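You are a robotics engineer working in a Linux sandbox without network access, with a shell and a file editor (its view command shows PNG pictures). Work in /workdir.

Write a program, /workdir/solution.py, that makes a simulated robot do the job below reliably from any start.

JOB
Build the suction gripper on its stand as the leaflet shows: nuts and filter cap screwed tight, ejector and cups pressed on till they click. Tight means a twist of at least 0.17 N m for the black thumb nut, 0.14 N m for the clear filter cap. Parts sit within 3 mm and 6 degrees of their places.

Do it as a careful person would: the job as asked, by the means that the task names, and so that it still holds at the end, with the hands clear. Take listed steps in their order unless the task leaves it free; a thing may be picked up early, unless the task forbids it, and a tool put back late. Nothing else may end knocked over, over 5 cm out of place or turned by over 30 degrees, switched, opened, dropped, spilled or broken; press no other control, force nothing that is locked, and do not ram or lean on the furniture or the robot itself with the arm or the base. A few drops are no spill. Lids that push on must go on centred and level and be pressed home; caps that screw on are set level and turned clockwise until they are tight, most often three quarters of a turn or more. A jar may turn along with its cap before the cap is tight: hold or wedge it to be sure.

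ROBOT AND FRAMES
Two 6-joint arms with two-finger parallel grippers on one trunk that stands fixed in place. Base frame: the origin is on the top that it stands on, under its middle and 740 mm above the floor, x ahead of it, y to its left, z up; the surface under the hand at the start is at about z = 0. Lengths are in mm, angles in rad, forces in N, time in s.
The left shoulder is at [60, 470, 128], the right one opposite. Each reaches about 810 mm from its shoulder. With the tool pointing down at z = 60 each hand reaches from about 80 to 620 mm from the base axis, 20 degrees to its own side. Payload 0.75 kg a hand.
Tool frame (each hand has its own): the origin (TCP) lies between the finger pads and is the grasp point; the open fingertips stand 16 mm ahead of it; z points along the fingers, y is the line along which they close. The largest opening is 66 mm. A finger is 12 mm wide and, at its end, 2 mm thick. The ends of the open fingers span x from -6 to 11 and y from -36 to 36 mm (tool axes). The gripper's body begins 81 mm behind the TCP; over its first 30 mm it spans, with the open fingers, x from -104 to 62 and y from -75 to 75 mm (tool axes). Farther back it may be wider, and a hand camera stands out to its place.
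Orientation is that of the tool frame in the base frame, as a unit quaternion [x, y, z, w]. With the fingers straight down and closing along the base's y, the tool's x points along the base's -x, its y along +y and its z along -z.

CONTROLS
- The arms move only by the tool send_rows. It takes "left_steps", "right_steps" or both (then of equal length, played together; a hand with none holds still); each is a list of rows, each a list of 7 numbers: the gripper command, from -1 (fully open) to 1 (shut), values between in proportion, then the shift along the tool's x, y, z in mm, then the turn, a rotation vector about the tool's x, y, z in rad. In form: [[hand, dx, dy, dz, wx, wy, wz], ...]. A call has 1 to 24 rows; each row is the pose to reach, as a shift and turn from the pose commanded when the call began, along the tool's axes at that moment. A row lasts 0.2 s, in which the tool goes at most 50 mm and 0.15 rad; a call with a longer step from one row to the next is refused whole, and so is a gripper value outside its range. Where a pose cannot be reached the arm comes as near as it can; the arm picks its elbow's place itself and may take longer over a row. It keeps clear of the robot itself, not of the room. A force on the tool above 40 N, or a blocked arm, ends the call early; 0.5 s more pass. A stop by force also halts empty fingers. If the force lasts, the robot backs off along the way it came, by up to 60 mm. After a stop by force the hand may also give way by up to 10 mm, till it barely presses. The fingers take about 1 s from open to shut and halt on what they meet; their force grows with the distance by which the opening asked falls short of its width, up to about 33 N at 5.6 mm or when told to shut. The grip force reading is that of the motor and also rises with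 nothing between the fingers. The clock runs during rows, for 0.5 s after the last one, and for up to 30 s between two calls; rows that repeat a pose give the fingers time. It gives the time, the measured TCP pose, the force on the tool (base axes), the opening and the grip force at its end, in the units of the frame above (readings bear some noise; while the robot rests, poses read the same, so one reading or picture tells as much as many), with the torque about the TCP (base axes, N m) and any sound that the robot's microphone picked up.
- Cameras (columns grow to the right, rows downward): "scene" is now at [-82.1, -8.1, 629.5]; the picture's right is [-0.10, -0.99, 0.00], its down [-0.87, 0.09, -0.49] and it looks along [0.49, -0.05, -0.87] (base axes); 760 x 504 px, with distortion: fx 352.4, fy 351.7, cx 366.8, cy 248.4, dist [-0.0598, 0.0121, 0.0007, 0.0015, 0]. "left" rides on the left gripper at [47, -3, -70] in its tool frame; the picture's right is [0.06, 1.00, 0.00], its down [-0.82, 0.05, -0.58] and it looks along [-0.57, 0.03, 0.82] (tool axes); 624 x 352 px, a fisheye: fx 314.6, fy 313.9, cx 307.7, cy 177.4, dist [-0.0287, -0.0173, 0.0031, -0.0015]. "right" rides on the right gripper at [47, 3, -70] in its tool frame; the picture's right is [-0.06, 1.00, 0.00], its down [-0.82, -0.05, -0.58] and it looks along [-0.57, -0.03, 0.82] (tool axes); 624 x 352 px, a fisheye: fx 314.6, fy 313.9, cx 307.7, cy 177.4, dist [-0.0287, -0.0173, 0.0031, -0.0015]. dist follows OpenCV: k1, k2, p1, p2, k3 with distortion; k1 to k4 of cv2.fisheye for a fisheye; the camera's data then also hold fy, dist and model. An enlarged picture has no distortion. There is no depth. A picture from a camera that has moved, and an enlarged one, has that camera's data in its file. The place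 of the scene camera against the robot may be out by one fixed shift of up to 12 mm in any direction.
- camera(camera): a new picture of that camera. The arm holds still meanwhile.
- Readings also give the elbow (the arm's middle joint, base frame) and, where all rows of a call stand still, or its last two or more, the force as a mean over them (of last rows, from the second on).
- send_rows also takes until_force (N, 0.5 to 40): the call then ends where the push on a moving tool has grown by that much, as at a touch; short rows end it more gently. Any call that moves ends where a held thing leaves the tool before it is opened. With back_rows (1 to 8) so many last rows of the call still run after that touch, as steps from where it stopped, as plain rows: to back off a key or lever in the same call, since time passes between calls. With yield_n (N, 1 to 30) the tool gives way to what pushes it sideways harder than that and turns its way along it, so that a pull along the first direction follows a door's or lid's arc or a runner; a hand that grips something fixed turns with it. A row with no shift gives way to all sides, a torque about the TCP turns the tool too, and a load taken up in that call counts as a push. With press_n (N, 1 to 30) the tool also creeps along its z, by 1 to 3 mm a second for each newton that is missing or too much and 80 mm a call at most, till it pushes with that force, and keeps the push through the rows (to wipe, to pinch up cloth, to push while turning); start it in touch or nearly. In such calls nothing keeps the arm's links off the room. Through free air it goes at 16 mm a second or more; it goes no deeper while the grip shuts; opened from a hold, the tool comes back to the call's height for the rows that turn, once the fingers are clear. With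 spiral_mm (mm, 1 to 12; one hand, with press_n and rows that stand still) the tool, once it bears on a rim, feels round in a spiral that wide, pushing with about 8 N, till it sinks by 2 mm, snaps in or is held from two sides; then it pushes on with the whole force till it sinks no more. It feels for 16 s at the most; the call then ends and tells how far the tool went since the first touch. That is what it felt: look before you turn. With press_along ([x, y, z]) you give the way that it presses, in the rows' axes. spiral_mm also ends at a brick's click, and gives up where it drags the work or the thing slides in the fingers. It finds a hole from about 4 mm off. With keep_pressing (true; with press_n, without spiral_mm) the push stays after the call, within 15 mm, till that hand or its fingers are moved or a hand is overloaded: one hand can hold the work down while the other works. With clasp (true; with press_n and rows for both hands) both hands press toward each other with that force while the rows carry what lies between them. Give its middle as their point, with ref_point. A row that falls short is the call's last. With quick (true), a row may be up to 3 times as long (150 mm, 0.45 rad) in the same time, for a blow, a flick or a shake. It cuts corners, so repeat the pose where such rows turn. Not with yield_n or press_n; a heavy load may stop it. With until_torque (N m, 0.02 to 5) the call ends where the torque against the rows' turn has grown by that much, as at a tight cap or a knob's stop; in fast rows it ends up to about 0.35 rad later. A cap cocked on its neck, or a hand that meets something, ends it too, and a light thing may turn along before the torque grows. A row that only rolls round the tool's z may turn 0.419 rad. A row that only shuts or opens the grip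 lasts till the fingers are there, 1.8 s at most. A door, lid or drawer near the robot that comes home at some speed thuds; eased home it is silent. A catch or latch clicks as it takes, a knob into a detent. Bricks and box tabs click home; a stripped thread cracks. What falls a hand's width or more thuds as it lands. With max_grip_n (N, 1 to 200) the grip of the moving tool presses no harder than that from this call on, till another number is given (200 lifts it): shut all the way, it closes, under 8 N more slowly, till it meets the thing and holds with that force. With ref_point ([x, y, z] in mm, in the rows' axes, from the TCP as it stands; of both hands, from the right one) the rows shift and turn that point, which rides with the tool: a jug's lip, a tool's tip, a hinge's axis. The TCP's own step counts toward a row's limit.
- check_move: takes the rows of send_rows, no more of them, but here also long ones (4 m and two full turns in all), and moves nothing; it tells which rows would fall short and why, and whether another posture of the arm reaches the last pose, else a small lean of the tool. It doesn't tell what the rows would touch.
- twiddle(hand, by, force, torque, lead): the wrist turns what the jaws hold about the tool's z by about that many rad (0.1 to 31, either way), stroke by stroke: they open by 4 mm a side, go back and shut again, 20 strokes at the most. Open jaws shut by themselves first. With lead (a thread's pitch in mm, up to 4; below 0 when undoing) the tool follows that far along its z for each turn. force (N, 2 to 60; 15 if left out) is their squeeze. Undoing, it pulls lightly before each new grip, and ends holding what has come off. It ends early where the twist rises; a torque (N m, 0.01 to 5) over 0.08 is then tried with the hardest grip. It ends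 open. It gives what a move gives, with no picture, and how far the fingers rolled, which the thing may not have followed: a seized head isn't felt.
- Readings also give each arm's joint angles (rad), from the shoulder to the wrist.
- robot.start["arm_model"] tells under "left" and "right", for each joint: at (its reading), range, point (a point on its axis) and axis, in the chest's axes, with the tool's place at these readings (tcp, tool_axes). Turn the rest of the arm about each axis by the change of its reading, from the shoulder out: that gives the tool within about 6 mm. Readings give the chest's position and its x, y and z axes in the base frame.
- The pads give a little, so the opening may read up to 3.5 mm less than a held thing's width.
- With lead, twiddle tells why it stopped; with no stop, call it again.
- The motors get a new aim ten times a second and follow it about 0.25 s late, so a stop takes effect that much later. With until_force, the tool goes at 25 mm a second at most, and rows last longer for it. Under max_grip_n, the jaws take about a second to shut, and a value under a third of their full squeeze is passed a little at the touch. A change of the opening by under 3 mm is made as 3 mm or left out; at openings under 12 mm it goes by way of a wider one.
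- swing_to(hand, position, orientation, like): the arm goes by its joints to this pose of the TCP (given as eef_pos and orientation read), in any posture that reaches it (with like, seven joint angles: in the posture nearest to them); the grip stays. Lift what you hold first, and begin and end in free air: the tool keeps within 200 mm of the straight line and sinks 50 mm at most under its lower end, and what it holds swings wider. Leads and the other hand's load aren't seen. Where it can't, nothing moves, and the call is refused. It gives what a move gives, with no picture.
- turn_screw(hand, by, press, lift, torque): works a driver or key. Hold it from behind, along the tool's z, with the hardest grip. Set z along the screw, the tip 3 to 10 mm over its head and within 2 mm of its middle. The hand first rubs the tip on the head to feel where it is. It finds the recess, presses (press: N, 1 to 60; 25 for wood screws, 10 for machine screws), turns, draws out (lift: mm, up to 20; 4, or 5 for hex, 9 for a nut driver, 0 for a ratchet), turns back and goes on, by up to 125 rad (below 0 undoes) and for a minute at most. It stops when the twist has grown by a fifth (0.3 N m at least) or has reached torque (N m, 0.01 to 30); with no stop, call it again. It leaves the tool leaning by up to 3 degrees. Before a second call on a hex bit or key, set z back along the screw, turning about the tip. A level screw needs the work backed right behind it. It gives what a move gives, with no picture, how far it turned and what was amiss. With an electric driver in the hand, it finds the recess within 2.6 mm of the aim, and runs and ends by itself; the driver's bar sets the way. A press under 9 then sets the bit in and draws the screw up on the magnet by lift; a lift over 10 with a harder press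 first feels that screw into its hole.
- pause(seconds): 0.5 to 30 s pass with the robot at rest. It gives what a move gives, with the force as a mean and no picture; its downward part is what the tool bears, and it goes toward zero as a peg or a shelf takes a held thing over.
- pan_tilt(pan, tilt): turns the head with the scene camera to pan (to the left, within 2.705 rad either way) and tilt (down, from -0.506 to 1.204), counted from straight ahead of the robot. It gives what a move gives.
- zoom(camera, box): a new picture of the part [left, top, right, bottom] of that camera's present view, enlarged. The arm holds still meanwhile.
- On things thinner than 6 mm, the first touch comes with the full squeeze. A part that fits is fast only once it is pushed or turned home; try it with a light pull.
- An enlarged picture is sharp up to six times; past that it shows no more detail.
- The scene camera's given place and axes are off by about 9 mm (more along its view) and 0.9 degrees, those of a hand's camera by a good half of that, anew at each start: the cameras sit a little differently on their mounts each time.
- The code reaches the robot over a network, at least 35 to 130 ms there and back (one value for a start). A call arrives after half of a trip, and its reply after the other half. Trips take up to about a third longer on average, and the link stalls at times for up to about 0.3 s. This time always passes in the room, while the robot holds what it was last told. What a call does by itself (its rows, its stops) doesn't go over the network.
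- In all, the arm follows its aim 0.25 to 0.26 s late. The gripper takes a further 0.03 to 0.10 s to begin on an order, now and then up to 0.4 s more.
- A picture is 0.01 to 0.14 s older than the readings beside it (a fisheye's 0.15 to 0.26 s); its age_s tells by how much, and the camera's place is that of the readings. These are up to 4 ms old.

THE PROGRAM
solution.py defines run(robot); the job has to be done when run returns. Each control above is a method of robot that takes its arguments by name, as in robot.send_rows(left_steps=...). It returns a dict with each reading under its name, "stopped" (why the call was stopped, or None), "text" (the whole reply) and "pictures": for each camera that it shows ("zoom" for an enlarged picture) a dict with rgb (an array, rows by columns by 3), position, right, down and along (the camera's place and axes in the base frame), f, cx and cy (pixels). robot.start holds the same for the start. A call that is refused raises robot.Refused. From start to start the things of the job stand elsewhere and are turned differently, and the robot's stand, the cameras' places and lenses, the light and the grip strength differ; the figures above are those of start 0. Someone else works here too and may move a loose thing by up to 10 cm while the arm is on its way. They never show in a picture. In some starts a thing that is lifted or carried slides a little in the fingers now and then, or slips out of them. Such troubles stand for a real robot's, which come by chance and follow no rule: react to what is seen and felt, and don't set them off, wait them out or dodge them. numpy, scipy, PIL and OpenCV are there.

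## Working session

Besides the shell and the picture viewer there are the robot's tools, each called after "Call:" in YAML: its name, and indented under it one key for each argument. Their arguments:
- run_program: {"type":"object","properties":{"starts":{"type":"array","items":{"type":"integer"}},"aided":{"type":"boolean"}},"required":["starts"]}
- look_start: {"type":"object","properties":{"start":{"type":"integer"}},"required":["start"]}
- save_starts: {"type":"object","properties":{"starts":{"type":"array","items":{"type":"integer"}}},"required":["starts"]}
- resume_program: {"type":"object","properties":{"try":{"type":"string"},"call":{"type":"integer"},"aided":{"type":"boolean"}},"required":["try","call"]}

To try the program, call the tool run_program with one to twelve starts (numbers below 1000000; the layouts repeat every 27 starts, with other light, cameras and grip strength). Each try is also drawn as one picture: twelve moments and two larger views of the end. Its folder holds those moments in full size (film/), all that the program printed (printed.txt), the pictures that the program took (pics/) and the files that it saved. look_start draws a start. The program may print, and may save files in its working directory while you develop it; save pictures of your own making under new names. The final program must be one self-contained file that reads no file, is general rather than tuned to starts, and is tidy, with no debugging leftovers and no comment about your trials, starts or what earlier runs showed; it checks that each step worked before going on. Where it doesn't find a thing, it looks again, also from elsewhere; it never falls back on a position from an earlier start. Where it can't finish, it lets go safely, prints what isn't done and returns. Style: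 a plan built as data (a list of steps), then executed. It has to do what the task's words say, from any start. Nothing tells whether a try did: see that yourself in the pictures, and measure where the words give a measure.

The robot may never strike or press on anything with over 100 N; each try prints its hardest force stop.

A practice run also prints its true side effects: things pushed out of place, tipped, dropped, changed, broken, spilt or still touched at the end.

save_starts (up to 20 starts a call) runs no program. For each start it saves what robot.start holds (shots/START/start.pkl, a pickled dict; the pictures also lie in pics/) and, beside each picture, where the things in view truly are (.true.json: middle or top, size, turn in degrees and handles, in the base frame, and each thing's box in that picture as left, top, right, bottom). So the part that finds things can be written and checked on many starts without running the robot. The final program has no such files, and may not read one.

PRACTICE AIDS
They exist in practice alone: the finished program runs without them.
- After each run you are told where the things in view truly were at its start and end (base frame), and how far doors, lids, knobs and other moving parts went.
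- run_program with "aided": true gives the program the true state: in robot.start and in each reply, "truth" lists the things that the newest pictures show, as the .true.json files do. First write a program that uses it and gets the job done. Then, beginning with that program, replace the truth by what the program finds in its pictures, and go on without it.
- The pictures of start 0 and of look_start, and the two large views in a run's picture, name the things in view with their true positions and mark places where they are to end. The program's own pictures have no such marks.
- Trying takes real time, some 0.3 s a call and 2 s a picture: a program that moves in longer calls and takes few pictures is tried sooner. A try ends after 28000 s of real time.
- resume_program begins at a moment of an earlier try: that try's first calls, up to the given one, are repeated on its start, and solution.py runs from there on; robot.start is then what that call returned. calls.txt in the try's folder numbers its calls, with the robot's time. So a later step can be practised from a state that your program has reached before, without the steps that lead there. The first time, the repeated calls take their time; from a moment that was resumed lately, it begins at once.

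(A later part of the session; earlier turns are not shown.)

```bash
cd /workdir; cat src/40_arm.py src/45_grips.py
```

```text
# ---------------------------------------------------------------- arms

UPPER_ARM, UPPER_ARM_BEND = np.hypot(59.55, 300), np.arctan2(59.55, 300)
FOREARM, WRIST_TO_TCP = 300.0, 199.75
WIDEST, FINGERTIPS = 66.0, 16.0
SHOULDERS = {"left": np.array([60.0, 470.0, 128.0]), "right": np.array([60.0, -470.0, 128.0])}
READING_SIGNS = {"left": np.array([-1, 1, 1, -1, 1, -1]), "right": np.ones(6)}
JOINTS_LOW = np.array([-2.9, -1.6, 0.3, -2.2, 0.25, -2.9])
JOINTS_HIGH = np.array([2.9, 1.12, 2.8, 2.2, 2.08, 2.9])
LAG_LOW = np.array([-10, -32, -26, -10, -12, -13]) / 1000
LAG_HIGH = np.array([10, 14, 14, 10, 12, 13]) / 1000
SLACK = np.array([19, 44, 38, 17, 16, 18]) / 1000
DEAD_BAND = np.array([10, 24, 17, 7, 6, 7]) / 1000
JOINT_STIFFNESS = np.array([88, 245, 235, 57, 78, 10])
FINGERS_DOWN = np.diag([-1.0, 1.0, -1.0])
WIDE, CLOSE = 0.096, 0.212
STEP, LIGHT_PUSH, FIRM_PUSH = 4.5, 5.0, 11.0


def arm_layout(shoulder, joints):
    """Tool poses, elbows and wrists for rows of joint angles."""
    waist, upper, lower = joints[:, :1], joints[:, 1:2] + UPPER_ARM_BEND, joints[:, 1:2] + joints[:, 2:3]
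    outward = np.c_[np.cos(waist), np.sin(waist), 0 * waist]
    elbows = shoulder + UPPER_ARM * (np.sin(upper) * outward + np.cos(upper) * UP)
    wrists = elbows + FOREARM * (np.sin(lower) * outward + np.cos(lower) * UP)
    turns = Rotation.from_euler("ZY", np.c_[waist, lower - np.pi / 2]) * Rotation.from_euler("XYX", joints[:, 3:])
    poses = np.tile(np.eye(4), (len(joints), 1, 1))
    poses[:, :3, :3] = turns.as_matrix() @ rot_y(np.pi / 2)
    poses[:, :3, 3] = wrists + WRIST_TO_TCP * poses[:, :3, 2]
    return poses, elbows, wrists


def arm_angles(shoulder, poses):
    """Joint angles, elbow up, for rows of tool poses; a pose out of reach gives a straight elbow."""
    x, y, z = (poses[:, :3, 3] - WRIST_TO_TCP * poses[:, :3, 2] - shoulder).T
    span, lean, waist = np.sqrt(x * x + y * y + z * z), np.arctan2(np.hypot(x, y), z), np.arctan2(y, x)
    upper, lower = (np.arccos(np.clip((a * a + span * span - b * b) / (2 * a * span), -1, 1))
                    for a, b in ((UPPER_ARM, FOREARM), (FOREARM, UPPER_ARM)))
    forearm = Rotation.from_euler("ZY", np.c_[waist, lean + lower - np.pi / 2]).as_matrix()
    m = forearm.transpose(0, 2, 1) @ poses[:, :3, :3] @ rot_y(-np.pi / 2)
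    return np.c_[waist, lean - upper - UPPER_ARM_BEND, upper + lower + UPPER_ARM_BEND,
                 np.arctan2(m[:, 1, 0], -m[:, 2, 0]), np.arccos(np.clip(m[:, 0, 0], -1, 1)),
                 np.arctan2(m[:, 0, 1], m[:, 0, 2])]


def in_range(joints):
    return ((joints > JOINTS_LOW) & (joints < JOINTS_HIGH)).all(-1)


def grip_for(width):
    return float(np.clip(1 - 2 * width / WIDEST, -1, 1))


class Trouble(Exception):
    """Something didn't go as expected."""


class Arm:
    """One arm: its readings, its commanded joints, and what the cameras have taught about its errors."""

    def __init__(self, robot, name):
        self.robot, self.name, self.shoulder = robot, name, SHOULDERS[name]
        self.read(robot.start)
        self.aim, self.grip, self.back, self.bearing = self.joints, -1.0, SLACK, SLACK
        self.stated_mount = inverse(self.stated(self.joints)) @ camera_pose(robot.start["pictures"][name])
        self.mount, self.balance = self.stated_mount, np.ones(3)
        self.errors = np.zeros(14)
        self.doubt = np.diag(np.array([0.035, 0.015, 0.015, 0.06, 0.06, 0.06, 0.003, 0.003,
                                       1.0, 1.0, 1.0, 0.008, 0.008, 0.008]) ** 2)
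        self.fix, self.taught_at = np.eye(4), np.zeros(6)
        self.part, self.hold, self.sketch, self.sketched_at, self.clicked = None, None, None, 0.0, False

    @property
    def laden(self):
        return self.part is not None and not self.part.kind.small

    def read(self, reply):
        joints = np.delete(reply[self.name + "_joint angles"], 2) * READING_SIGNS[self.name]
        self.read_pose(frame(self.stated(joints)[:3, :3], reply[self.name + "_eef_pos"]))
        self.opening = reply[self.name + "_grip_width"]
        self.wrench = np.r_[reply[self.name + "_wrist_force"], reply[self.name + "_torque"]]

    def read_pose(self, pose):
        self.joints = arm_angles(self.shoulder, pose[None])[0]

    def stated(self, joints):
        """The tool pose as the robot states it."""
        return arm_layout(self.shoulder, joints[None])[0][0]

    @staticmethod
    def bending(joints, errors):
        """True minus read joint angles: fixed offsets, and a sag that grows with the reach."""
        reach = np.sin(joints[:, 1:2] + UPPER_ARM_BEND) + np.sin(joints[:, 1:2] + joints[:, 2:3]) - 1.4
        return errors[:6] + reach * np.r_[0, errors[6:8], 0, 0, 0]

    def layout(self, joints, errors=None):
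        """True tool poses, elbows and wrists for rows of read joint angles."""
        errors = self.errors if errors is None else errors
        poses, elbows, wrists = arm_layout(self.shoulder, joints + self.bending(joints, errors))
        return self.fix @ poses @ nudged(np.eye(4), errors[8:]), elbows, wrists

    def pose(self, joints=None):
        return self.layout((self.joints if joints is None else joints)[None])[0][0]

    def solve(self, poses):
        """The joint readings at which the tool truly stands at these poses."""
        flanges = inverse(self.fix) @ np.reshape(poses, (-1, 4, 4)) @ inverse(nudged(np.eye(4), self.errors[8:]))
        joints = arm_angles(self.shoulder, flanges)
        return (joints - self.bending(joints, self.errors)).reshape(np.shape(poses)[:-2] + (6,))

    def camera_doubt(self):
        """How the camera's pose depends on the errors, and its covariance along its own axes."""
        nudges = self.errors + 1e-5 * np.eye(len(self.errors))
        camera = self.pose() @ self.mount
        slopes = np.array([offset(self.layout(self.joints[None], e)[0][0] @ self.mount, camera) for e in nudges]).T
        slopes /= 1e-5
        play = 4.0 if self.laden else 1.0
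        return slopes, slopes @ self.doubt @ slopes.T + np.linalg.inv(stiffness([1.0] * 3 + [0.25] * 3)) * play

    def learn(self, camera, information):
        """Take in where a picture has shown the camera to be."""
        slopes, spread = self.camera_doubt()
        gain = self.doubt @ slopes.T @ np.linalg.inv(spread)
        if not self.laden and np.abs(self.joints - self.taught_at).max() > 0.2:
            self.taught_at = self.joints
            self.errors = self.errors + gain @ offset(camera, self.pose() @ self.mount)
            self.doubt = self.doubt - gain @ (spread - np.linalg.inv(information)) @ gain.T
        self.fix = camera @ inverse(self.pose() @ self.mount)

    def call(self, control, **arguments):
        opening = self.opening
        reply = getattr(self.robot, control)(**arguments)
        self.read(reply)
        self.clicked |= any(sound in reply.get("heard", "") for sound in ("click", "snap"))
        if reply["stopped"]:
            self.aim = self.joints
        gone = "left the tool" in (reply["stopped"] or "") or self.opening < min(opening / 2, 6)
        if self.part and gone and not self.clicked:
            part, self.part = self.part, None
            part.lost = True
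            raise Trouble(f"the {part.kind.name} slipped out of the fingers")
        return reply

    def follow(self, path, **options):
        """Command these joint angles row by row. Returns the last reply."""
        rows = []
        for before, after in zip([self.aim, *path], path):
            step = offset(self.stated(after), self.stated(before))
            rows += list(np.linspace(before, after, int(max(norm(step[:3]) / 46, norm(step[3:]) / 0.145)) + 2)[1:])
        for first in range(0, len(rows), 24):
            stretch, origin = np.array(rows[first:first + 24]), self.stated(self.aim)
            steps = [[self.grip, *offset(pose, origin).tolist()] for pose in arm_layout(self.shoulder, stretch)[0]]
            reply = self.call("send_rows", **{self.name + "_steps": steps}, **options)
            if reply["stopped"]:
                return reply
            self.aim = stretch[-1]
        self.aim = self.joints + np.clip(self.aim - self.joints, LAG_LOW, LAG_HIGH)
        return reply

    def sweep(self, corners, pace):
        """Rows along straight stretches in joint space that ease in and out; pace is in mm a row."""
        corners = np.array([self.aim, *corners])
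        fine = np.vstack([np.linspace(a, b, 40, endpoint=False) for a, b in zip(corners, corners[1:])] + [corners[-1]])
        poses = arm_layout(self.shoulder, fine)[0]
        turns = Rotation.from_matrix(poses[1:, :3, :3] @ poses[:-1, :3, :3].transpose(0, 2, 1)).magnitude()
        lengths = np.max([np.linalg.norm(np.diff(poses[:, :3, 3], axis=0), axis=1) / pace, turns / 0.14], 0)
        way = np.r_[0, np.cumsum(lengths + 1e-9)]
        count = int(way[-1]) + 2
        steps = np.minimum(np.minimum(np.arange(count) + 1, np.arange(count, 0, -1)) / 2, 1)
        marks = np.cumsum(steps) / steps.sum() * way[-1]
        return list(np.array([np.interp(marks, way, column) for column in fine.T]).T)

    def line(self, start, end):
        """Joint angles along a straight line between two true poses."""
        move = gap(end, start)
        shares = np.linspace(0, 1, int(norm(move[:3]) / 15) + 2)[1:]
        return self.solve([frame(rot(move[3:] * s) @ start[:3, :3], start[:3, 3] + move[:3] * s) for s in shares])

    def come_down(self, corners, pace):
        """Sweep along these joint angles, and end with every joint bearing against its friction as self.back says."""
        rows, self.bearing = self.sweep([*corners[:-1], corners[-1] + self.back], pace), self.back
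        return self.follow([*rows, *(corners[-1] + self.back * share for share in (0.8, 0.55, 0.3, 0.1, 0))])

    def bear_for(self, pose):
        """Let each joint bear the way that it turns when the tool sinks on this pose."""
        rise = self.solve(raised(pose, 12)) - self.solve(pose)
        self.back = np.where(np.abs(rise) > 0.003, np.sign(rise), [1, -1, -1, 1, 1, 1]) * np.maximum(np.abs(rise), SLACK)

    def settle(self, pose, within=0.9):
        """Come down again and again on a true pose, correcting the command, till the tool stands there."""
        for gain in (1.0, 0.7, 0.5):
            if norm(gap(self.pose(), pose) * [1, 1, 0.25, 30, 30, 15]) < within:
                break
            self.come_down([self.aim + gain * (self.solve(pose) - self.joints)], 15)
            note('   settle', deg6(gap(self.pose(), pose)))  #DEV

    def glide(self, pose, pace=6, **options):
        """Go straight to a true pose; the command of a joint that has to turn round first crosses its dead band."""
        path = self.line(self.pose(), pose)
        ways = path[-1] - self.joints
        turning = (ways * self.bearing > 0) & (np.abs(ways) > 0.006)
        lag = self.aim - self.joints + turning * np.sign(ways) * DEAD_BAND
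        self.bearing = np.where(turning, -self.bearing, self.bearing)
        rows = self.sweep([self.joints + lag, *(path + lag)], pace)
        return self.follow([*rows, rows[-1]], **options)

    def slopes(self):
        """How the tool shifts and turns with each joint."""
        return np.array([gap(self.pose(self.joints + 1e-5 * row), self.pose()) / 1e-5 for row in np.eye(6)])

    def lead(self, wrench):
        """How far the joints' commands have to lead for the tool to press with this force and torque."""
        return self.slopes() @ (wrench / [1000, 1000, 1000, 1, 1, 1]) / JOINT_STIFFNESS

    def lower(self, way):
        """Go straight down by about this way, step by step, till the tool is held up; then take the load off."""
        top, lag, stalls = self.pose(), self.aim - self.joints, 0
        for asked in np.arange(1, way / STEP + 6) * STEP:
            before, aim = self.pose()[2, 3], self.solve(raised(top, -asked)) + lag
            stopped = self.follow([(self.aim + aim) / 2, aim, aim])["stopped"]
            note('   lower', asked, deg6(gap(self.pose(), top)), self.wrench[:3])  #DEV
            stalls = stalls + 1 if before - self.pose()[2, 3] < STEP / 3 else 0
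            held_up = stopped or stalls > 2 or self.wrench[2] > (LIGHT_PUSH if stalls else FIRM_PUSH)
            if held_up or top[2, 3] - self.pose()[2, 3] > way + STEP:
                break
        self.follow([self.joints + lag] * 2)

    def rise(self, height, pace=12):
        self.glide(raised(self.pose(), height), pace)

    def feel_round(self):
        """Bear down lightly and lead the tool round in a spiral, by the wrist alone. Returns whether it sank."""
        height, lag = self.pose()[2, 3], self.aim - self.joints
        centre = self.aim + self.lead(np.r_[-LIGHT_PUSH * UP, 0, 0, 0])
        sway, turns = np.linalg.pinv(self.slopes()[3:, [0, 1, 5]])[:2], np.linspace(0, 2, 21)
        for radius in (1, 3, 5):
            spiral = (radius + turns)[:, None] * np.c_[np.cos(2 * np.pi * turns), np.sin(2 * np.pi * turns)]
            self.follow([centre, *(centre + np.pad(spiral @ sway, ((0, 0), (3, 0)))), centre, centre])
            note('   circle', self.part.kind.name, radius, self.pose()[2, 3] - height, self.wrench[:3])  #DEV
            if self.pose()[2, 3] < height - 2:
                self.follow([self.joints + lag] * 2)
                return True
        return False

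    def press(self, force):
        """Lead the command of each joint on, till the tool bears straight down with this force and no other."""
        pose = self.pose()  #DEV
        lead = self.lead(self.wrench - np.r_[force * UP, 0, 0, 0])
        self.follow([self.aim + share * lead for share in (0.3, 0.6, 0.8, 1, 1, 1, 1)])
        note('   press', force, self.wrench[:3], deg6(gap(self.pose(), pose)), self.opening, 'SNAP' * self.clicked)  #DEV

    def roll(self, angle, pace=0.4, rest=0, **options):
        """Turn the last joint alone, by so many rad a row, and stand still for so many rows."""
        marks = [*np.linspace(0, angle, int(abs(angle) / pace) + 2)[1:], *[angle] * rest]
        self.aim = self.aim + np.eye(6)[5] * angle
        steps = [[self.grip, 0, 0, 0, 0, 0, float(mark)] for mark in marks]
        return self.call("send_rows", **{self.name + "_steps": steps}, **options)

    def screw(self, last, torque):
        """Turn the last joint on to this angle; where it stalls, turn on bit by bit till it bears this torque.

        Returns the torque that it bore in the end.
        """
        reply, twists = self.roll(last - self.aim[5], 0.3, until_torque=0.1), [0.0] * 3
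        while reply["stopped"] and len(twists) < 20 and np.mean(twists[-3:]) < torque and self.aim[5] < JOINTS_HIGH[5]:
            self.roll(0.05, rest=3)
            twists.append(self.wrench[5])
        note('  stroke', self.joints[5], self.opening, np.array(twists[3:]) * 100)  #DEV
        return float(np.mean(twists[-3:]))

    def unscrew(self, first, last):
        """Turn what is between the open fingers back by one stroke."""
        opening = self.opening
        self.roll(last - self.aim[5])
        self.set_opening(0)
        self.roll(first - self.aim[5], 0.3)
        self.set_opening(opening)

    def set_opening(self, width, **options):
        self.grip = grip_for(width)
        return self.follow([self.aim] * 2, **options)

    def take(self, thing, point, across):
        """Note that the pads have closed on this point of the thing, and have squared it to them."""
        hold = inverse(self.pose()) @ thing.pose
        point, squaring = apply(hold, point), frame(swing(hold[:3, :3] @ across, [0, 1, 0]))
        self.hold = shift(point[0], 0, point[2]) @ squaring @ shift(*-point) @ hold
        self.part, self.sketch, self.clicked, thing.origin = thing, None, False, thing.pose

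    def look(self, trim):
        """An enlarged picture from the hand's camera, with this share cut off at either side."""
        height, width = self.robot.start["pictures"][self.name]["rgb"].shape[:2]
        box = [round(trim * width), 0, round((1 - trim) * width), height]
        picture = self.robot.zoom(camera=self.name, box=box)["pictures"]["zoom"]
        self.read_pose(camera_pose(picture) @ inverse(self.stated_mount))
        view = View(picture, self.pose() @ self.mount, self.balance)
        view.riders = [Body(hand_shape(round(self.opening)), inverse(self.mount))]
        if self.part:
            self.part.pose = self.pose() @ self.hold
        return view

    def calibrate(self):
        """Find the camera's colour cast, and its place on the hand from where it sees the open fingers."""
        self.balance = np.ones(3)
        self.balance = self.look(WIDE).white_balance()
        view = self.look(WIDE)
        view.pose, view.riders = self.stated_mount, []
        fingers = Body(hand_shape(round(self.opening)), np.eye(4))
        result, _ = locate(view, [fingers], view, stiffness((5.5, 5.5, 5.5, 0.5, 0.5, 0.5)))
        note('mount', self.name, result, deg6(gap(view.pose, self.stated_mount)), self.balance)  #DEV
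        if result > GOOD_SCORE:
            self.mount = view.pose
        return result > GOOD_SCORE
# ---------------------------------------------------------------- ways to hold the parts, and routes to their seats

PAD_X = 3.0
HOVER = 55.0
PLAYS = ((7.0, 0.0), (4.5, 0.2), (2.5, 1.8))
CROWDING = ((16, 0.1), (10, 0.3), (6, 0.8), (4, 2.0), (2, 5.0), (0, np.inf))
RELAY_COST, END_ON_COST = 3.5, 4.0
SHARED_SPOT = np.array([170.0, 0.0])

# A hold: the point between the pads, how far it lies along the tool's z, the part's width there, the turn that lays
# the part's y along the line on which the fingers close, their greatest lean about that line (degrees), and a cost.
Hold = collections.namedtuple("Hold", "point depth width turn lean cost")
ACROSS, FLAT, ENDS = np.eye(3), rot_z(np.pi / 2), rot_x(np.pi / 2)
HOLDS = {
    "manifold": [Hold((0, 0, 10), 11.5, 56, ACROSS, 30, 0), *[Hold((x, 0, 10), 11.5, 56, ACROSS, 15, 4) for x in (-22, 22)]],
    "plunger": [Hold((0, 0, 36), 6, 9.6, ACROSS, 180, 0), Hold((0, 0, 23), 13, 10, ACROSS, 180, 2),
                Hold((0, 0, 47), 10, 10, ACROSS, 30, 2), Hold((0, 0, 27.5), 13.5, 55, ENDS, 0, 6)],
    "keeper": [Hold((0, 0, 4), 11, 52, ACROSS, 30, 0), Hold((0, 0, 4), 14, 52, ACROSS, 8, 2)],
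    "nut": [Hold((0, 0, 10), 9.5, 23.4, ACROSS, 180, 0), Hold((0, 0, 10.5), 13, 23.4, ACROSS, 180, 0.9),
            Hold((0, 0, 7.5), 9, 15, ENDS, 0, 1)],
    "filter": [Hold((0, 0, 13), 8, 14, ACROSS, 180, 0), Hold((0, 0, 13), 13, 14, ACROSS, 180, 1),
               Hold((0, 0, 11), 12, 22, ENDS, 0, 2)],
    "cap": [Hold((0, 0, 23), 6, 31.6, ACROSS, 180, 0), Hold((0, 0, 24), 12, 31.6, ACROSS, 180, 0.8),
            Hold((0, 0, 18), 6, 36, ENDS, 0, 2)],
    "ejector": [Hold((0, 0, 24), 8, 40, ACROSS, 180, 0), Hold((0, 0, 24), 12, 40, ACROSS, 180, 0.5),
                Hold((0, 0, 28), 10, 18, FLAT, 180, 0.3), Hold((0, 7, 28), 11, 56, ENDS, 180, 3)],
    "cup": [Hold((0, 0, 17), 8, 21, ACROSS, 180, 0), Hold((0, 0, 17), 12, 21, ACROSS, 180, 0.6),
            Hold((0, 0, 4), 11, 14, ACROSS, 180, 2.5), Hold((0, 0, 13.5), 10, 27, ENDS, 0, 2)]}

Move = collections.namedtuple("Move", "cost arm thing hold grip destination final")


@functools.cache
def grips_of(kind):
    """Tool poses in the part's frame, by hold and by spin about its axis, and the hold that each row belongs to."""
    grips = []
    for hold in HOLDS[kind.name]:
        leans = [angle for angle in np.arange(-180, 180, 7.5) if abs(angle) <= hold.lean]
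        for angle, flip in itertools.product(leans, (0, np.pi) if kind.folds == 1 or not hold.lean else (0,)):
            turn = hold.turn @ rot_y(angle * DEGREE) @ FINGERS_DOWN @ rot_z(flip)
            grips.append((frame(turn, hold.point - turn @ (PAD_X, 0, hold.depth)), hold))
    tools, holds = zip(*grips)
    spins = np.array([frame(rot_z(2 * np.pi * k / kind.folds)) for k in range(kind.folds)])
    return spins @ np.array(tools)[:, None], holds


def crowding(relief, poses, points, wider, under):
    """For each pose, a cost that grows as its points come near what stands on the bench."""
    world = points @ poses[:, :3, :3].transpose(0, 2, 1) + poses[:, None, :3, 3]
    cells, costs = relief.cells(world), np.zeros(len(poses))
    for margin, cost in CROWDING:
        costs[(relief.grown(margin + wider)[cells] > world[..., 2] - under).any(1)] = cost
    return costs


def hand_crowding(relief, tools, opening, spare=0):
    blades, body = hand_points(round(opening))
    return np.maximum(crowding(relief, tools, blades, spare, 1.5 + spare), crowding(relief, tools, body, 6, 6 + spare))


def arm_strain(relief, arm, joints):
    """For each posture, a cost that grows near the end of the reach; infinite out of range or in collision."""
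    _, elbows, wrists = arm.layout(joints)
    forearm = np.linspace(elbows, wrists, 6, axis=1)
    blocked = (relief.at(forearm, 56) > forearm[..., 2] - 50).any(1) | ~in_range(joints)
    cramped = np.minimum(joints - JOINTS_LOW, JOINTS_HIGH - joints) / [0.2, 0.1, 0.5, 0.3, 0.3, 0.3]
    return np.where(blocked, np.inf, (np.clip(1 - cramped, 0, 1) ** 2).sum(1) * 1.5)


def opening_costs(relief, tools, width, plays=PLAYS):
    """For each play between the open fingers and the part, what it costs to have the hand at these poses."""
    return np.array([hand_crowding(relief, tools, min(width + 2 * play, WIDEST)) + cost for play, cost in plays])


def best_opening(relief, tool, width):
    return min(width + 2 * PLAYS[opening_costs(relief, tool[None], width).argmin()][0], WIDEST)


def tool_costs(relief, arms, tools, widths, plays=PLAYS[1:], headroom=HOVER):
    """What it costs each arm to come down on each of these tool poses, round parts of these widths."""
    tilt, roll = np.arccos(np.clip(-tools[:, 2, 2], -1, 1)) / (50 * DEGREE), np.abs(tools[:, 2, 1]) / DEGREE
    common = np.where((tilt < 1.25) & (roll < 22), 0.6 * tilt ** 2 + tilt ** 4 + (roll / 12) ** 2, np.inf)
    for width in set(widths):
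        chosen = np.isfinite(common) & (widths == width)
        common[chosen] += opening_costs(relief, tools[chosen], width, plays).min(0)
    costs, chosen = np.array([common] * len(arms)), np.isfinite(common)
    for row, arm in zip(costs, arms if chosen.any() else ()):
        row[chosen] += np.max([arm_strain(relief, arm, arm.solve(raised(tools[chosen], h))) for h in (0, headroom)], 0)
    return costs


def grip_costs(relief, arms, kind, pose, **options):
    """What it costs each arm to take the part at this pose by each of its grips."""
    grips, holds = grips_of(kind)
    widths = np.repeat([hold.width for hold in holds], kind.folds)
    return tool_costs(relief, arms, pose @ grips.reshape(-1, 4, 4), widths, **options).reshape(len(arms), len(holds), -1)


def relay_poses(bench, relief, kind):
    """Ways to set a part down on bare places, well apart, where both arms have the best chance of reaching it."""
    grid = level_grid((240, 0, 0), 340, 10).reshape(-1, 3)
    room = np.sum([relief.at(grid, round(kind.shape.radius) + rim) < 1 for rim in (14, 30, 46, 62)], 0)
    spots = []
    for k in np.argsort(np.linalg.norm(grid[:, :2] - SHARED_SPOT, axis=1) / 70 - room):
        if len(spots) < 3 and room[k] and bench.inset(grid[k]) > 90 and all(norm(grid[k] - s) > 80 for s in spots):
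            spots.append(grid[k])
    turns = [turn for rest in kind.rests for turn in kind.turned(rest, 45)]
    return [kind.squared(shift(*spot) @ turn) for spot in spots for turn in turns]


def first_move(bench, arms, thing, seat, depth, failures, direct=True, relays=False):
    """The first move of the cheapest way to bring the thing to its seat: at once, or by way of relays on the bench."""
    kind, relief = thing.kind, bench.relief([thing])
    grips, holds = grips_of(kind)
    hold_costs = np.array([hold.cost for hold in holds])
    thing.pose = kind.squared(thing.pose)
    picks = grip_costs(relief, arms, kind, thing.pose) + hold_costs[:, None]
    for tool in failures:
        misses = np.linalg.norm((thing.pose @ grips - tool)[..., :3, :] * [60, 60, 60, 1], axis=(2, 3))
        picks += 3 * np.exp(-(misses / 40) ** 2)
    ends = [seat] + (relay_poses(bench, relief, kind) if relays else [])
    end_on = kind.small & (grips[:, :, 2, :3] @ unit(arms[0].mount[:3, 3]) > np.cos(20 * DEGREE))
    tables = [grip_costs(relief, arms, kind, seat, headroom=depth + 30) + END_ON_COST * end_on]
    tables += [grip_costs(relief, arms, kind, pose, plays=PLAYS[1:2]) for pose in ends[1:]]
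    best = np.array([table.min(2) for table in tables])
    links = (best[:, None] + best[None] + hold_costs).min((2, 3)) + RELAY_COST
    onward = np.r_[0, links[1:, 0]]
    onward = np.minimum(onward, (links + onward).min(1))
    if not direct:
        onward = np.r_[np.inf, np.minimum(onward[1:], 20)]
    totals = picks.min(2) + best + onward[:, None, None]
    end, side, hold = np.unravel_index(totals.argmin(), totals.shape)
    grip, last = (grips[hold, table[side, hold].argmin()] for table in (picks, tables[end]))
    return Move(totals.min(), arms[side], thing, holds[hold], grip, ends[end] @ last @ inverse(grip), end == 0)


def best_move(bench, arms, things, seat, depth, failures):
    """The cheapest move that brings one of these things nearer to the seat; relays are tried only at need."""
    for relays in (False, True):
        moves = [first_move(bench, arms, thing, seat, depth, failures, relays=relays) for thing in things]
        move = min(moves, key=lambda move: move.cost)
        if move.cost < RELAY_COST + 2:
            break
    return move


def rolled(arm, tool, angle):
    """The tool pose turned about its z, so that the arm's last joint stands at this angle."""
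    return tool @ frame(rot_z(angle - arm.solve(tool)[5]))


def best_stroke(relief, arms, tool, width):
    """The arm that can turn its hand farthest at this pose, and the first and last angle of its last joint."""
    angles, strokes = np.linspace(-2.5, 2.5, 26), []
    for arm in arms:
        tools = np.array([rolled(arm, tool, angle) for angle in angles])
        costs = tool_costs(relief, [arm], tools, np.full(len(tools), width))[0]
        strokes += [(angles[b] - angles[a] - costs[a:b + 1].mean(), arm, angles[a], angles[b])
                    for a, b in itertools.combinations(range(len(angles)), 2)]
    worth, *stroke = max(strokes, key=lambda entry: entry[0])
    if np.isinf(worth):
        raise Trouble("there is no room to turn the hand")
    return stroke


def route(relief, arm, pose):
    """Joint angles at the corners of the best clear way to a true pose, or None."""
    start, ends, ways = arm.pose(), np.array([arm.joints, arm.solve(pose)]), []
    for height, tucked in itertools.product((0, 130, 180, 240, 320), (False, True)):
        tops = arm.solve([raised(end, max(height - end[2, 3], 0)) for end in (start, pose)])
        tops = np.where(in_range(tops)[:, None], tops, ends)
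        inner = arm.solve(frame(FINGERS_DOWN, arm.shoulder * [1, 1, 0] + (300, 0, max(height, 130))))
        hubs = np.where([1, 0, 0, 0, 0, 1], tops, inner) if tucked else []
        corners = np.array([ends[0], tops[0], *hubs, tops[1], ends[1]])
        joints = np.vstack([np.linspace(a, b, int(np.abs(b - a).max() / 0.04) + 2) for a, b in zip(corners, corners[1:])])
        tools = arm.layout(joints)[0]
        away = np.min([np.linalg.norm(tools[:, :2, 3] - end[:2, 3], axis=1) for end in (start, pose)], 0) > 25
        costs = np.zeros(len(tools))
        for spare, chosen, worst in ((0, away | True, 40), (14, away, 3)):
            near = hand_crowding(relief, tools[chosen], arm.opening, spare)
            if arm.part:
                near += crowding(relief, tools[chosen] @ arm.hold, arm.part.shape.dots, spare, spare - 2)
            costs[chosen] += np.minimum(near, worst)
        costs += 40 * np.isinf(arm_strain(relief, arm, joints))
        ways.append((costs.sum() + 0.03 * len(joints), corners[1:]))
    return min(ways, key=lambda way: way[0])
```

```bash
cd /workdir; cat src/50_cell.py
```

```text
# ---------------------------------------------------------------- looking and handling

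HEAD_TILT = 1.15
PARKS = {"left": (380, 430, 250), "right": (380, -400, 250)}
VANTAGES = {"left": ((250, 250, 130, 0), (250, 120, 140, -60), (250, 60, 140, -120)),
            "right": ((250, -300, 130, 0), (250, -120, 140, 60), (230, -60, 130, 120))}


class Cell:
    """The robot at its bench: what it knows, and the skills that the steps are made of."""

    def __init__(self, robot):
        self.robot, self.bench = robot, Bench()
        self.arms = [Arm(robot, name) for name in SHOULDERS]
        self.head, self.failures, self.last_place = None, [], SHARED_SPOT

    def travel(self, arm, pose):
        """Bring the tool to a true pose by a clear way; the other arm makes room first."""
        for other in self.arms:
            if other is not arm and self.off_park(other) > 60:
                self.park(other)
        self.move(arm, pose)

    def move(self, arm, pose):
        if norm(gap(pose, arm.pose()) * [1, 1, 1, 100, 100, 100]) > 120:
            arm.fix = np.eye(4)
        cost, corners = route(self.bench.relief([arm.part]), arm, pose)
        arm.bear_for(raised(pose, -25))
        reply = arm.come_down(corners, 28 if arm.part else 40)
        note('  move', arm.name, 'cost', cost, pose[:3, 3].round(), deg6(gap(arm.pose(), pose)))  #DEV
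        if reply["stopped"] or norm(arm.pose()[:3, 3] - pose[:3, 3]) > 30:
            raise Trouble(f"the {arm.name} arm fell short: {reply['stopped']}")

    def park(self, arm):
        self.move(arm, frame(FINGERS_DOWN, PARKS[arm.name]))

    @staticmethod
    def off_park(arm):
        return norm(arm.pose()[:3, 3] - PARKS[arm.name])

    def head_picture(self):
        """The whole bench, stitched from enlargements of the head camera's view."""
        lens = self.robot.start["pictures"]["scene"]
        size = np.array(lens["rgb"].shape[1::-1])
        tile = np.round(0.68 * lens["f"] * size / size[0])
        pictures = []
        for middle in itertools.product((-0.53, 0.05, 0.62), (-0.31, -0.02, 0.26)):
            corner = np.clip(np.round([lens["cx"], lens["cy"]] + lens["f"] * np.array(middle) - tile / 2), 0, size - tile)
            box = np.r_[corner, corner + tile].astype(int).tolist()
            pictures.append(self.robot.zoom(camera="scene", box=box)["pictures"]["zoom"])
        return stitched(pictures)

    def survey(self, hints=()):
        """Park the arms and bring the map up to date with the head camera; hints are things that may be there."""
        bench = self.bench
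        for arm in self.arms:
            if self.off_park(arm) > 30:
                self.park(arm)
        if self.head is None:
            self.robot.pan_tilt(pan=0.0, tilt=HEAD_TILT)
            view = self.first_sight(self.head_picture())
        else:
            view = View(self.head_picture(), *self.head)
        bench.update(view, hints)
        note('survey', [(t.kind.name, round(t.score, 2), t.middle.round().tolist()) for t in bench.things if not t.fitted])  #DEV
        show(view, bench.bodies(), 'survey')  #DEV
        return view

    def first_sight(self, picture):
        """Find where the head camera truly is, from the arms' bases and the large things on the bench."""
        bench, bases = self.bench, self.bench.fixtures[:2]
        balance = View(picture, np.eye(4)).white_balance()
        view = View(picture, camera_pose(picture), balance)
        locate(view, bases, view, stiffness((11, 11, 14, 0.7, 0.7, 0.7)))
        bench.trace(view)
        bench.find(view, [kind for kind in KINDS.values() if not kind.small])
        for reaches in ((6, 4, 2), (4, 2)):
            free = {body: tied(body, (20, 20, 0.05, 0.02, 0.02, 3)) for body in bench.landmarks()}
            fit([view], bench.landmarks() + bases, free | {view: stiffness((12, 12, 12, 1, 1, 1))}, reaches=reaches)
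        bench.trace(view)
        bench.fixtures += [Body(KEEPER_REST, raised(keeper.pose, -keeper.kind.lift)) for keeper in bench.named("keeper")]
        for stand in bench.named("stand"):
            stand.fitted = True
        self.head = view.pose, balance
        return view

    def calibrate(self, arm):
        """Learn the arm's errors from pictures of the bench taken in several postures."""
        arm.grip, mounted, sightings = -1.0, False, 0
        for x, y, z, yaw in VANTAGES[arm.name]:
            self.travel(arm, frame(rot_z(yaw * DEGREE) @ FINGERS_DOWN, (x, y, z)))
            mounted = mounted or arm.calibrate()
            sightings += mounted and self.localise(arm, arm.look(WIDE))
        if sightings < 2:
            raise Trouble(f"the {arm.name} hand's camera couldn't be placed")

    def localise(self, arm, view, anchors=()):
        """Correct the arm's pose by the large things in the picture, above all by the anchors."""
        others, fingers, fix = self.bench.bodies([arm.part]), view.riders, arm.fix
        guess = view.pose  #DEV
        arm.fix = np.eye(4)
        view.pose = arm.pose() @ arm.mount
        if arm.part:
            view.riders = [*fingers, Body(arm.part.shape, inverse(arm.mount) @ arm.hold)]
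        loose = [body for body in self.bench.landmarks() if body in others and body not in anchors
                 and view.holds(view.project(apply(body.pose, body.shape.dots)), -60).mean() > 0.1]
        result = 0.0
        if loose or anchors:
            information = np.linalg.inv(arm.camera_doubt()[1])
            result, information = locate(view, [*anchors, *loose], view, information, others, loose)
        note('  localise', result, ''.join(b.kind.name[0] for b in (*anchors, *loose)), deg6(gap(view.pose @ inverse(arm.mount), arm.pose())))  #DEV
        if result > FAIR_SCORE:
            arm.learn(view.pose, information)
        else:
            arm.fix = fix
        view.pose, view.riders = arm.pose() @ arm.mount, fingers
        if arm.part:
            arm.part.pose = arm.pose() @ arm.hold
        return result > FAIR_SCORE

    def refind(self, view, thing, spreads, axes=np.eye(3)):
        """Fit a thing that is about where it is thought to be. Returns whether it is there."""
        start = thing.pose
        thing.score = pursue(view, thing, spreads, axes, self.bench.bodies(), FAIR_SCORE)
        thing.pose = thing.kind.like(thing.pose, start) if thing.score > POOR_SCORE else start
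        note('  refind', thing.kind.name, _DEV['tries'], np.r_[thing.middle - apply(start, thing.shape.middle), deg6(gap(thing.pose, start))[3:]], true(thing))  #DEV
        show(view, [b for b in self.bench.bodies() if b is thing or norm(b.middle - thing.middle) < 200], thing.kind.name)  #DEV
        return thing.score > POOR_SCORE

    def spot(self, view, thing):
        """Find a loose thing again; where it isn't clearly as it was, try all the ways in which it may rest."""
        turn, start = 140 / thing.shape.radius, thing.pose
        self.refind(view, thing, [(2.5, 2.5, 0.8, turn / 8, turn / 8, turn), (6, 6, 1.2, turn / 8, turn / 8, 2 * turn)])
        known, reach = self.bench.bodies([thing]), thing.shape.radius + 30
        for rare in (False, True):
            if thing.score < (FAIR_SCORE if rare else GOOD_SCORE):
                rivals = self.bench.candidates(view, thing.kind, known, thing.middle, reach, rare)
                if rare:
                    rivals.append(leaning := Thing(thing.kind, start))
                    leaning.score = pursue(view, leaning, [thing.kind.leaning], np.eye(3), known, 0) - 0.08
                for rival in rivals:
                    if rival.score > max(thing.score + 0.06, FAIR_SCORE):
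                        note('  rival', rival.score, rival.middle - thing.middle, angle_between(rival.pose[:3, 2], thing.pose[:3, 2]), true(rival))  #DEV
                        thing.pose, thing.score = thing.kind.like(rival.pose, start), rival.score
        if thing.score < POOR_SCORE:
            thing.lost = True
            raise Trouble(f"the {thing.kind.name} isn't where it was")

    def measure(self, arm, view):
        """Find how the part sits in the fingers: follow its sketch, or else fit its drawing and sketch it anew."""
        part, tool, turn = arm.part, arm.pose(), 40 / arm.part.shape.radius
        spreads = [(1.2, 0.4, 1.2, turn / 3, turn, turn / 3), (3, 0.4, 3, turn / 3, 2 * turn, turn / 3),
                   (4, 0.6, 4, turn / 2, 8 * turn, turn / 2)]
        if arm.sketch and abs(arm.opening - arm.sketched_at) < 1.5:
            trace, best = Body(arm.sketch, part.pose), arm.sketch.score
            unmoved = score(view, trace)
            result = pursue(view, trace, spreads, tool[:3, :3], (), 0.88 * best)
            if result > 0.72 * best:
                was = part.pose  #DEV
                if result > unmoved + 0.05 * best:
                    part.pose, arm.hold = trace.pose, inverse(tool) @ trace.pose
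                note('  follow', part.kind.name, unmoved / best, np.array(_DEV['tries']) / best * 100, deg6(gap(part.pose, was)) if part.pose is not was else '', arm.opening)  #DEV
                show(view, [b for b in self.bench.bodies() if norm(b.middle - part.middle) < 200], 'held')  #DEV
                return
            note('  sketch lost', unmoved / best, np.array(_DEV['tries']) / best * 100)  #DEV
        self.refind(view, part, spreads, tool[:3, :3])
        arm.hold, arm.sketch, arm.sketched_at = inverse(tool) @ part.pose, Sketch(view, part), arm.opening

    def pick(self, move):
        """Grip the thing as planned. Returns False, with nothing gripped, if it lies otherwise than was thought."""
        arm, thing = move.arm, move.thing
        note(' plan', arm.name, thing.kind.name, move.cost, thing.middle.round(), 'final' if move.final else move.destination[:3, 3].round(), 'w', move.hold.width, 'tilts', [round(np.degrees(np.arccos(-(p @ move.grip)[2, 2].clip(-1, 1)))) for p in (thing.pose, move.destination)])  #DEV
        if np.isinf(move.cost):
            thing.lost = True
            raise Trouble(f"there is no way to get hold of the {thing.kind.name}")
        planned = thing.pose @ move.grip
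        opening = best_opening(self.bench.relief([thing]), planned, move.hold.width)
        arm.grip = grip_for(opening)
        self.travel(arm, raised(planned, HOVER))
        height = min(thing.skin[:, 2].max() - planned[2, 3] + FINGERTIPS + 9, 42)
        for attempt in range(4):
            view = arm.look(CLOSE if attempt else WIDE)
            if not attempt:
                self.localise(arm, view)
            self.spot(view, thing)
            tool = thing.pose @ move.grip
            if norm(gap(tool, planned) * [1, 1, 1, 30, 30, 30]) > 6 + 3 * attempt:
                return False
            if attempt and norm(gap(tool, arm.pose())[:2]) < 1.5:
                break
            arm.settle(raised(tool, height), within=1.0)
        arm.glide(tool)
        note('  at grip', deg6(gap(arm.pose(), tool)))  #DEV
        arm.set_opening(0, max_grip_n=thing.kind.squeeze)
        note('  shut', arm.opening, deg6(gap(arm.pose(), tool)))  #DEV
        if not move.hold.width - 8 < arm.opening < move.hold.width + 4:
            self.failures.append(planned)
            arm.set_opening(opening)
            raise Trouble(f"the fingers didn't close on the {thing.kind.name} as they should")
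        arm.take(thing, move.hold.point, move.grip[:3, 1])
        self.measure(arm, arm.look(CLOSE))
        return True

    def let_go(self, arm, rest):
        """Open the fingers as far as there is room and rise, leaving the part to rest at this pose."""
        part, arm.part = arm.part, None
        part.pose = rest
        arm.set_opening(best_opening(self.bench.relief([part]), arm.pose(), arm.opening + 1.5))
        arm.rise(HOVER, 10)

    def set_down(self, arm, destination):
        """Put the held part on the bench at this pose, and see how it has come to rest."""
        part = arm.part
        self.travel(arm, raised(destination @ inverse(arm.hold), 35))
        self.localise(arm, arm.look(WIDE))
        self.measure(arm, arm.look(CLOSE))
        arm.settle(raised(part.kind.like(destination, part.pose) @ inverse(arm.hold), 8), within=2.0)
        arm.lower((arm.pose() @ arm.hold)[2, 3] - destination[2, 3])
        pose = arm.pose() @ arm.hold
        self.let_go(arm, frame(part.kind.like(destination, pose)[:3, :3], np.r_[pose[:2, 3], destination[2, 3]]))
        self.spot(arm.look(CLOSE), part)

    def put_aside(self, arm):
        """Put the held part back, or down on a bare place if that suits the hand better."""
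        part, relief = arm.part, self.bench.relief([arm.part])
        spins = [frame(rot_z(2 * np.pi * k / part.kind.folds)) for k in range(part.kind.folds)]
        poses = np.array([part.origin] + [pose @ spin for pose in relay_poses(self.bench, relief, part.kind)
                                          for spin in spins if part.kind.small])
        costs = tool_costs(relief, [arm], poses @ inverse(arm.hold), np.full(len(poses), arm.opening))[0]
        self.set_down(arm, poses[costs.argmin()])

    def withdraw(self, arm):
        """Rise straight up till the hand is clear of the work; empty fingers open a little first."""
        if arm.pose()[2, 3] < 130:
            if not arm.part and arm.grip > grip_for(arm.opening - 3):
                arm.set_opening(arm.opening + 12)
            pose = arm.pose()
            rises = [rise for rise in (155 - pose[2, 3], 45, 25) if in_range(arm.solve(raised(pose, rise)))]
            if rises:
                arm.rise(rises[0])

    def recover(self, hints=()):
        """Empty the hands, and look at the whole bench again."""
        self.last_place = max(self.arms, key=self.off_park).pose()[:2, 3]
        for arm in self.arms:
            self.withdraw(arm)
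            if arm.part:
                self.put_aside(arm)
        self.survey(hints)

    def stand_down(self):
        """Empty the hands and park them; a part for which no place is found is set down where it is."""
        with contextlib.suppress(Trouble, self.robot.Refused, ValueError):
            self.recover()
        for arm in self.arms:
            with contextlib.suppress(Trouble, self.robot.Refused):
                if arm.part:
                    arm.lower(arm.part.skin[:, 2].min())
                    self.let_go(arm, arm.pose() @ arm.hold)

    def search(self, kind, hints=()):
        """Look for one more thing of this kind with the hand cameras, beginning where the last trouble was."""
        bench, relief, known = self.bench, self.bench.relief(), len(self.bench.named(kind.name))
        spots = [spot for spot in level_grid((260, 0, 0), 480, 160).reshape(-1, 3) if bench.inset(spot) > 0]
        for spot in sorted(spots, key=lambda spot: norm(spot[:2] - self.last_place)):
            yaws = np.arange(0, 360, 30) * DEGREE
            tools = np.array([frame(rot_z(yaw) @ FINGERS_DOWN, spot + rot_z(yaw) @ (-70, 0, 130)) for yaw in yaws])
            costs = tool_costs(relief, self.arms, tools, np.full(len(tools), 52.0), headroom=0) + np.cos(yaws) / 2
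            side, best = np.unravel_index(costs.argmin(), costs.shape)
            if np.isfinite(costs.min()):
                arm = self.arms[side]
                arm.grip = -1.0
                self.travel(arm, tools[best])
                view = arm.look(WIDE)
                self.localise(arm, view)
                bench.add_hinted(view, hints)
                bench.find(view, [kind], middle=spot, reach=200)
                show(view, bench.bodies(), 'search')  #DEV
                if len(bench.named(kind.name)) > known:
                    return
        if not bench.loose(kind.name):
            raise Trouble(f"no {kind.name} is to be seen")

    def line_up(self, arm, seat, anchors, heights):
        """Bring the held part straight over its seat, at each of these heights in turn."""
        part = arm.part
        for attempt in range(len(heights) + 3):
            view = arm.look(CLOSE)
            self.localise(arm, view, anchors)
            self.measure(arm, view)
            home = part.kind.like(seat, part.pose)
            miss = gap(part.pose, home)
            note('  line up', deg6(miss), true(part, anchors[0]))  #DEV
            if attempt >= len(heights) and norm(miss * np.r_[1, 1, 0, [part.shape.radius / 2] * 3]) < 1.1:
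                break
            arm.settle(raised(home @ inverse(arm.hold), heights[min(attempt, len(heights) - 1)]))
```

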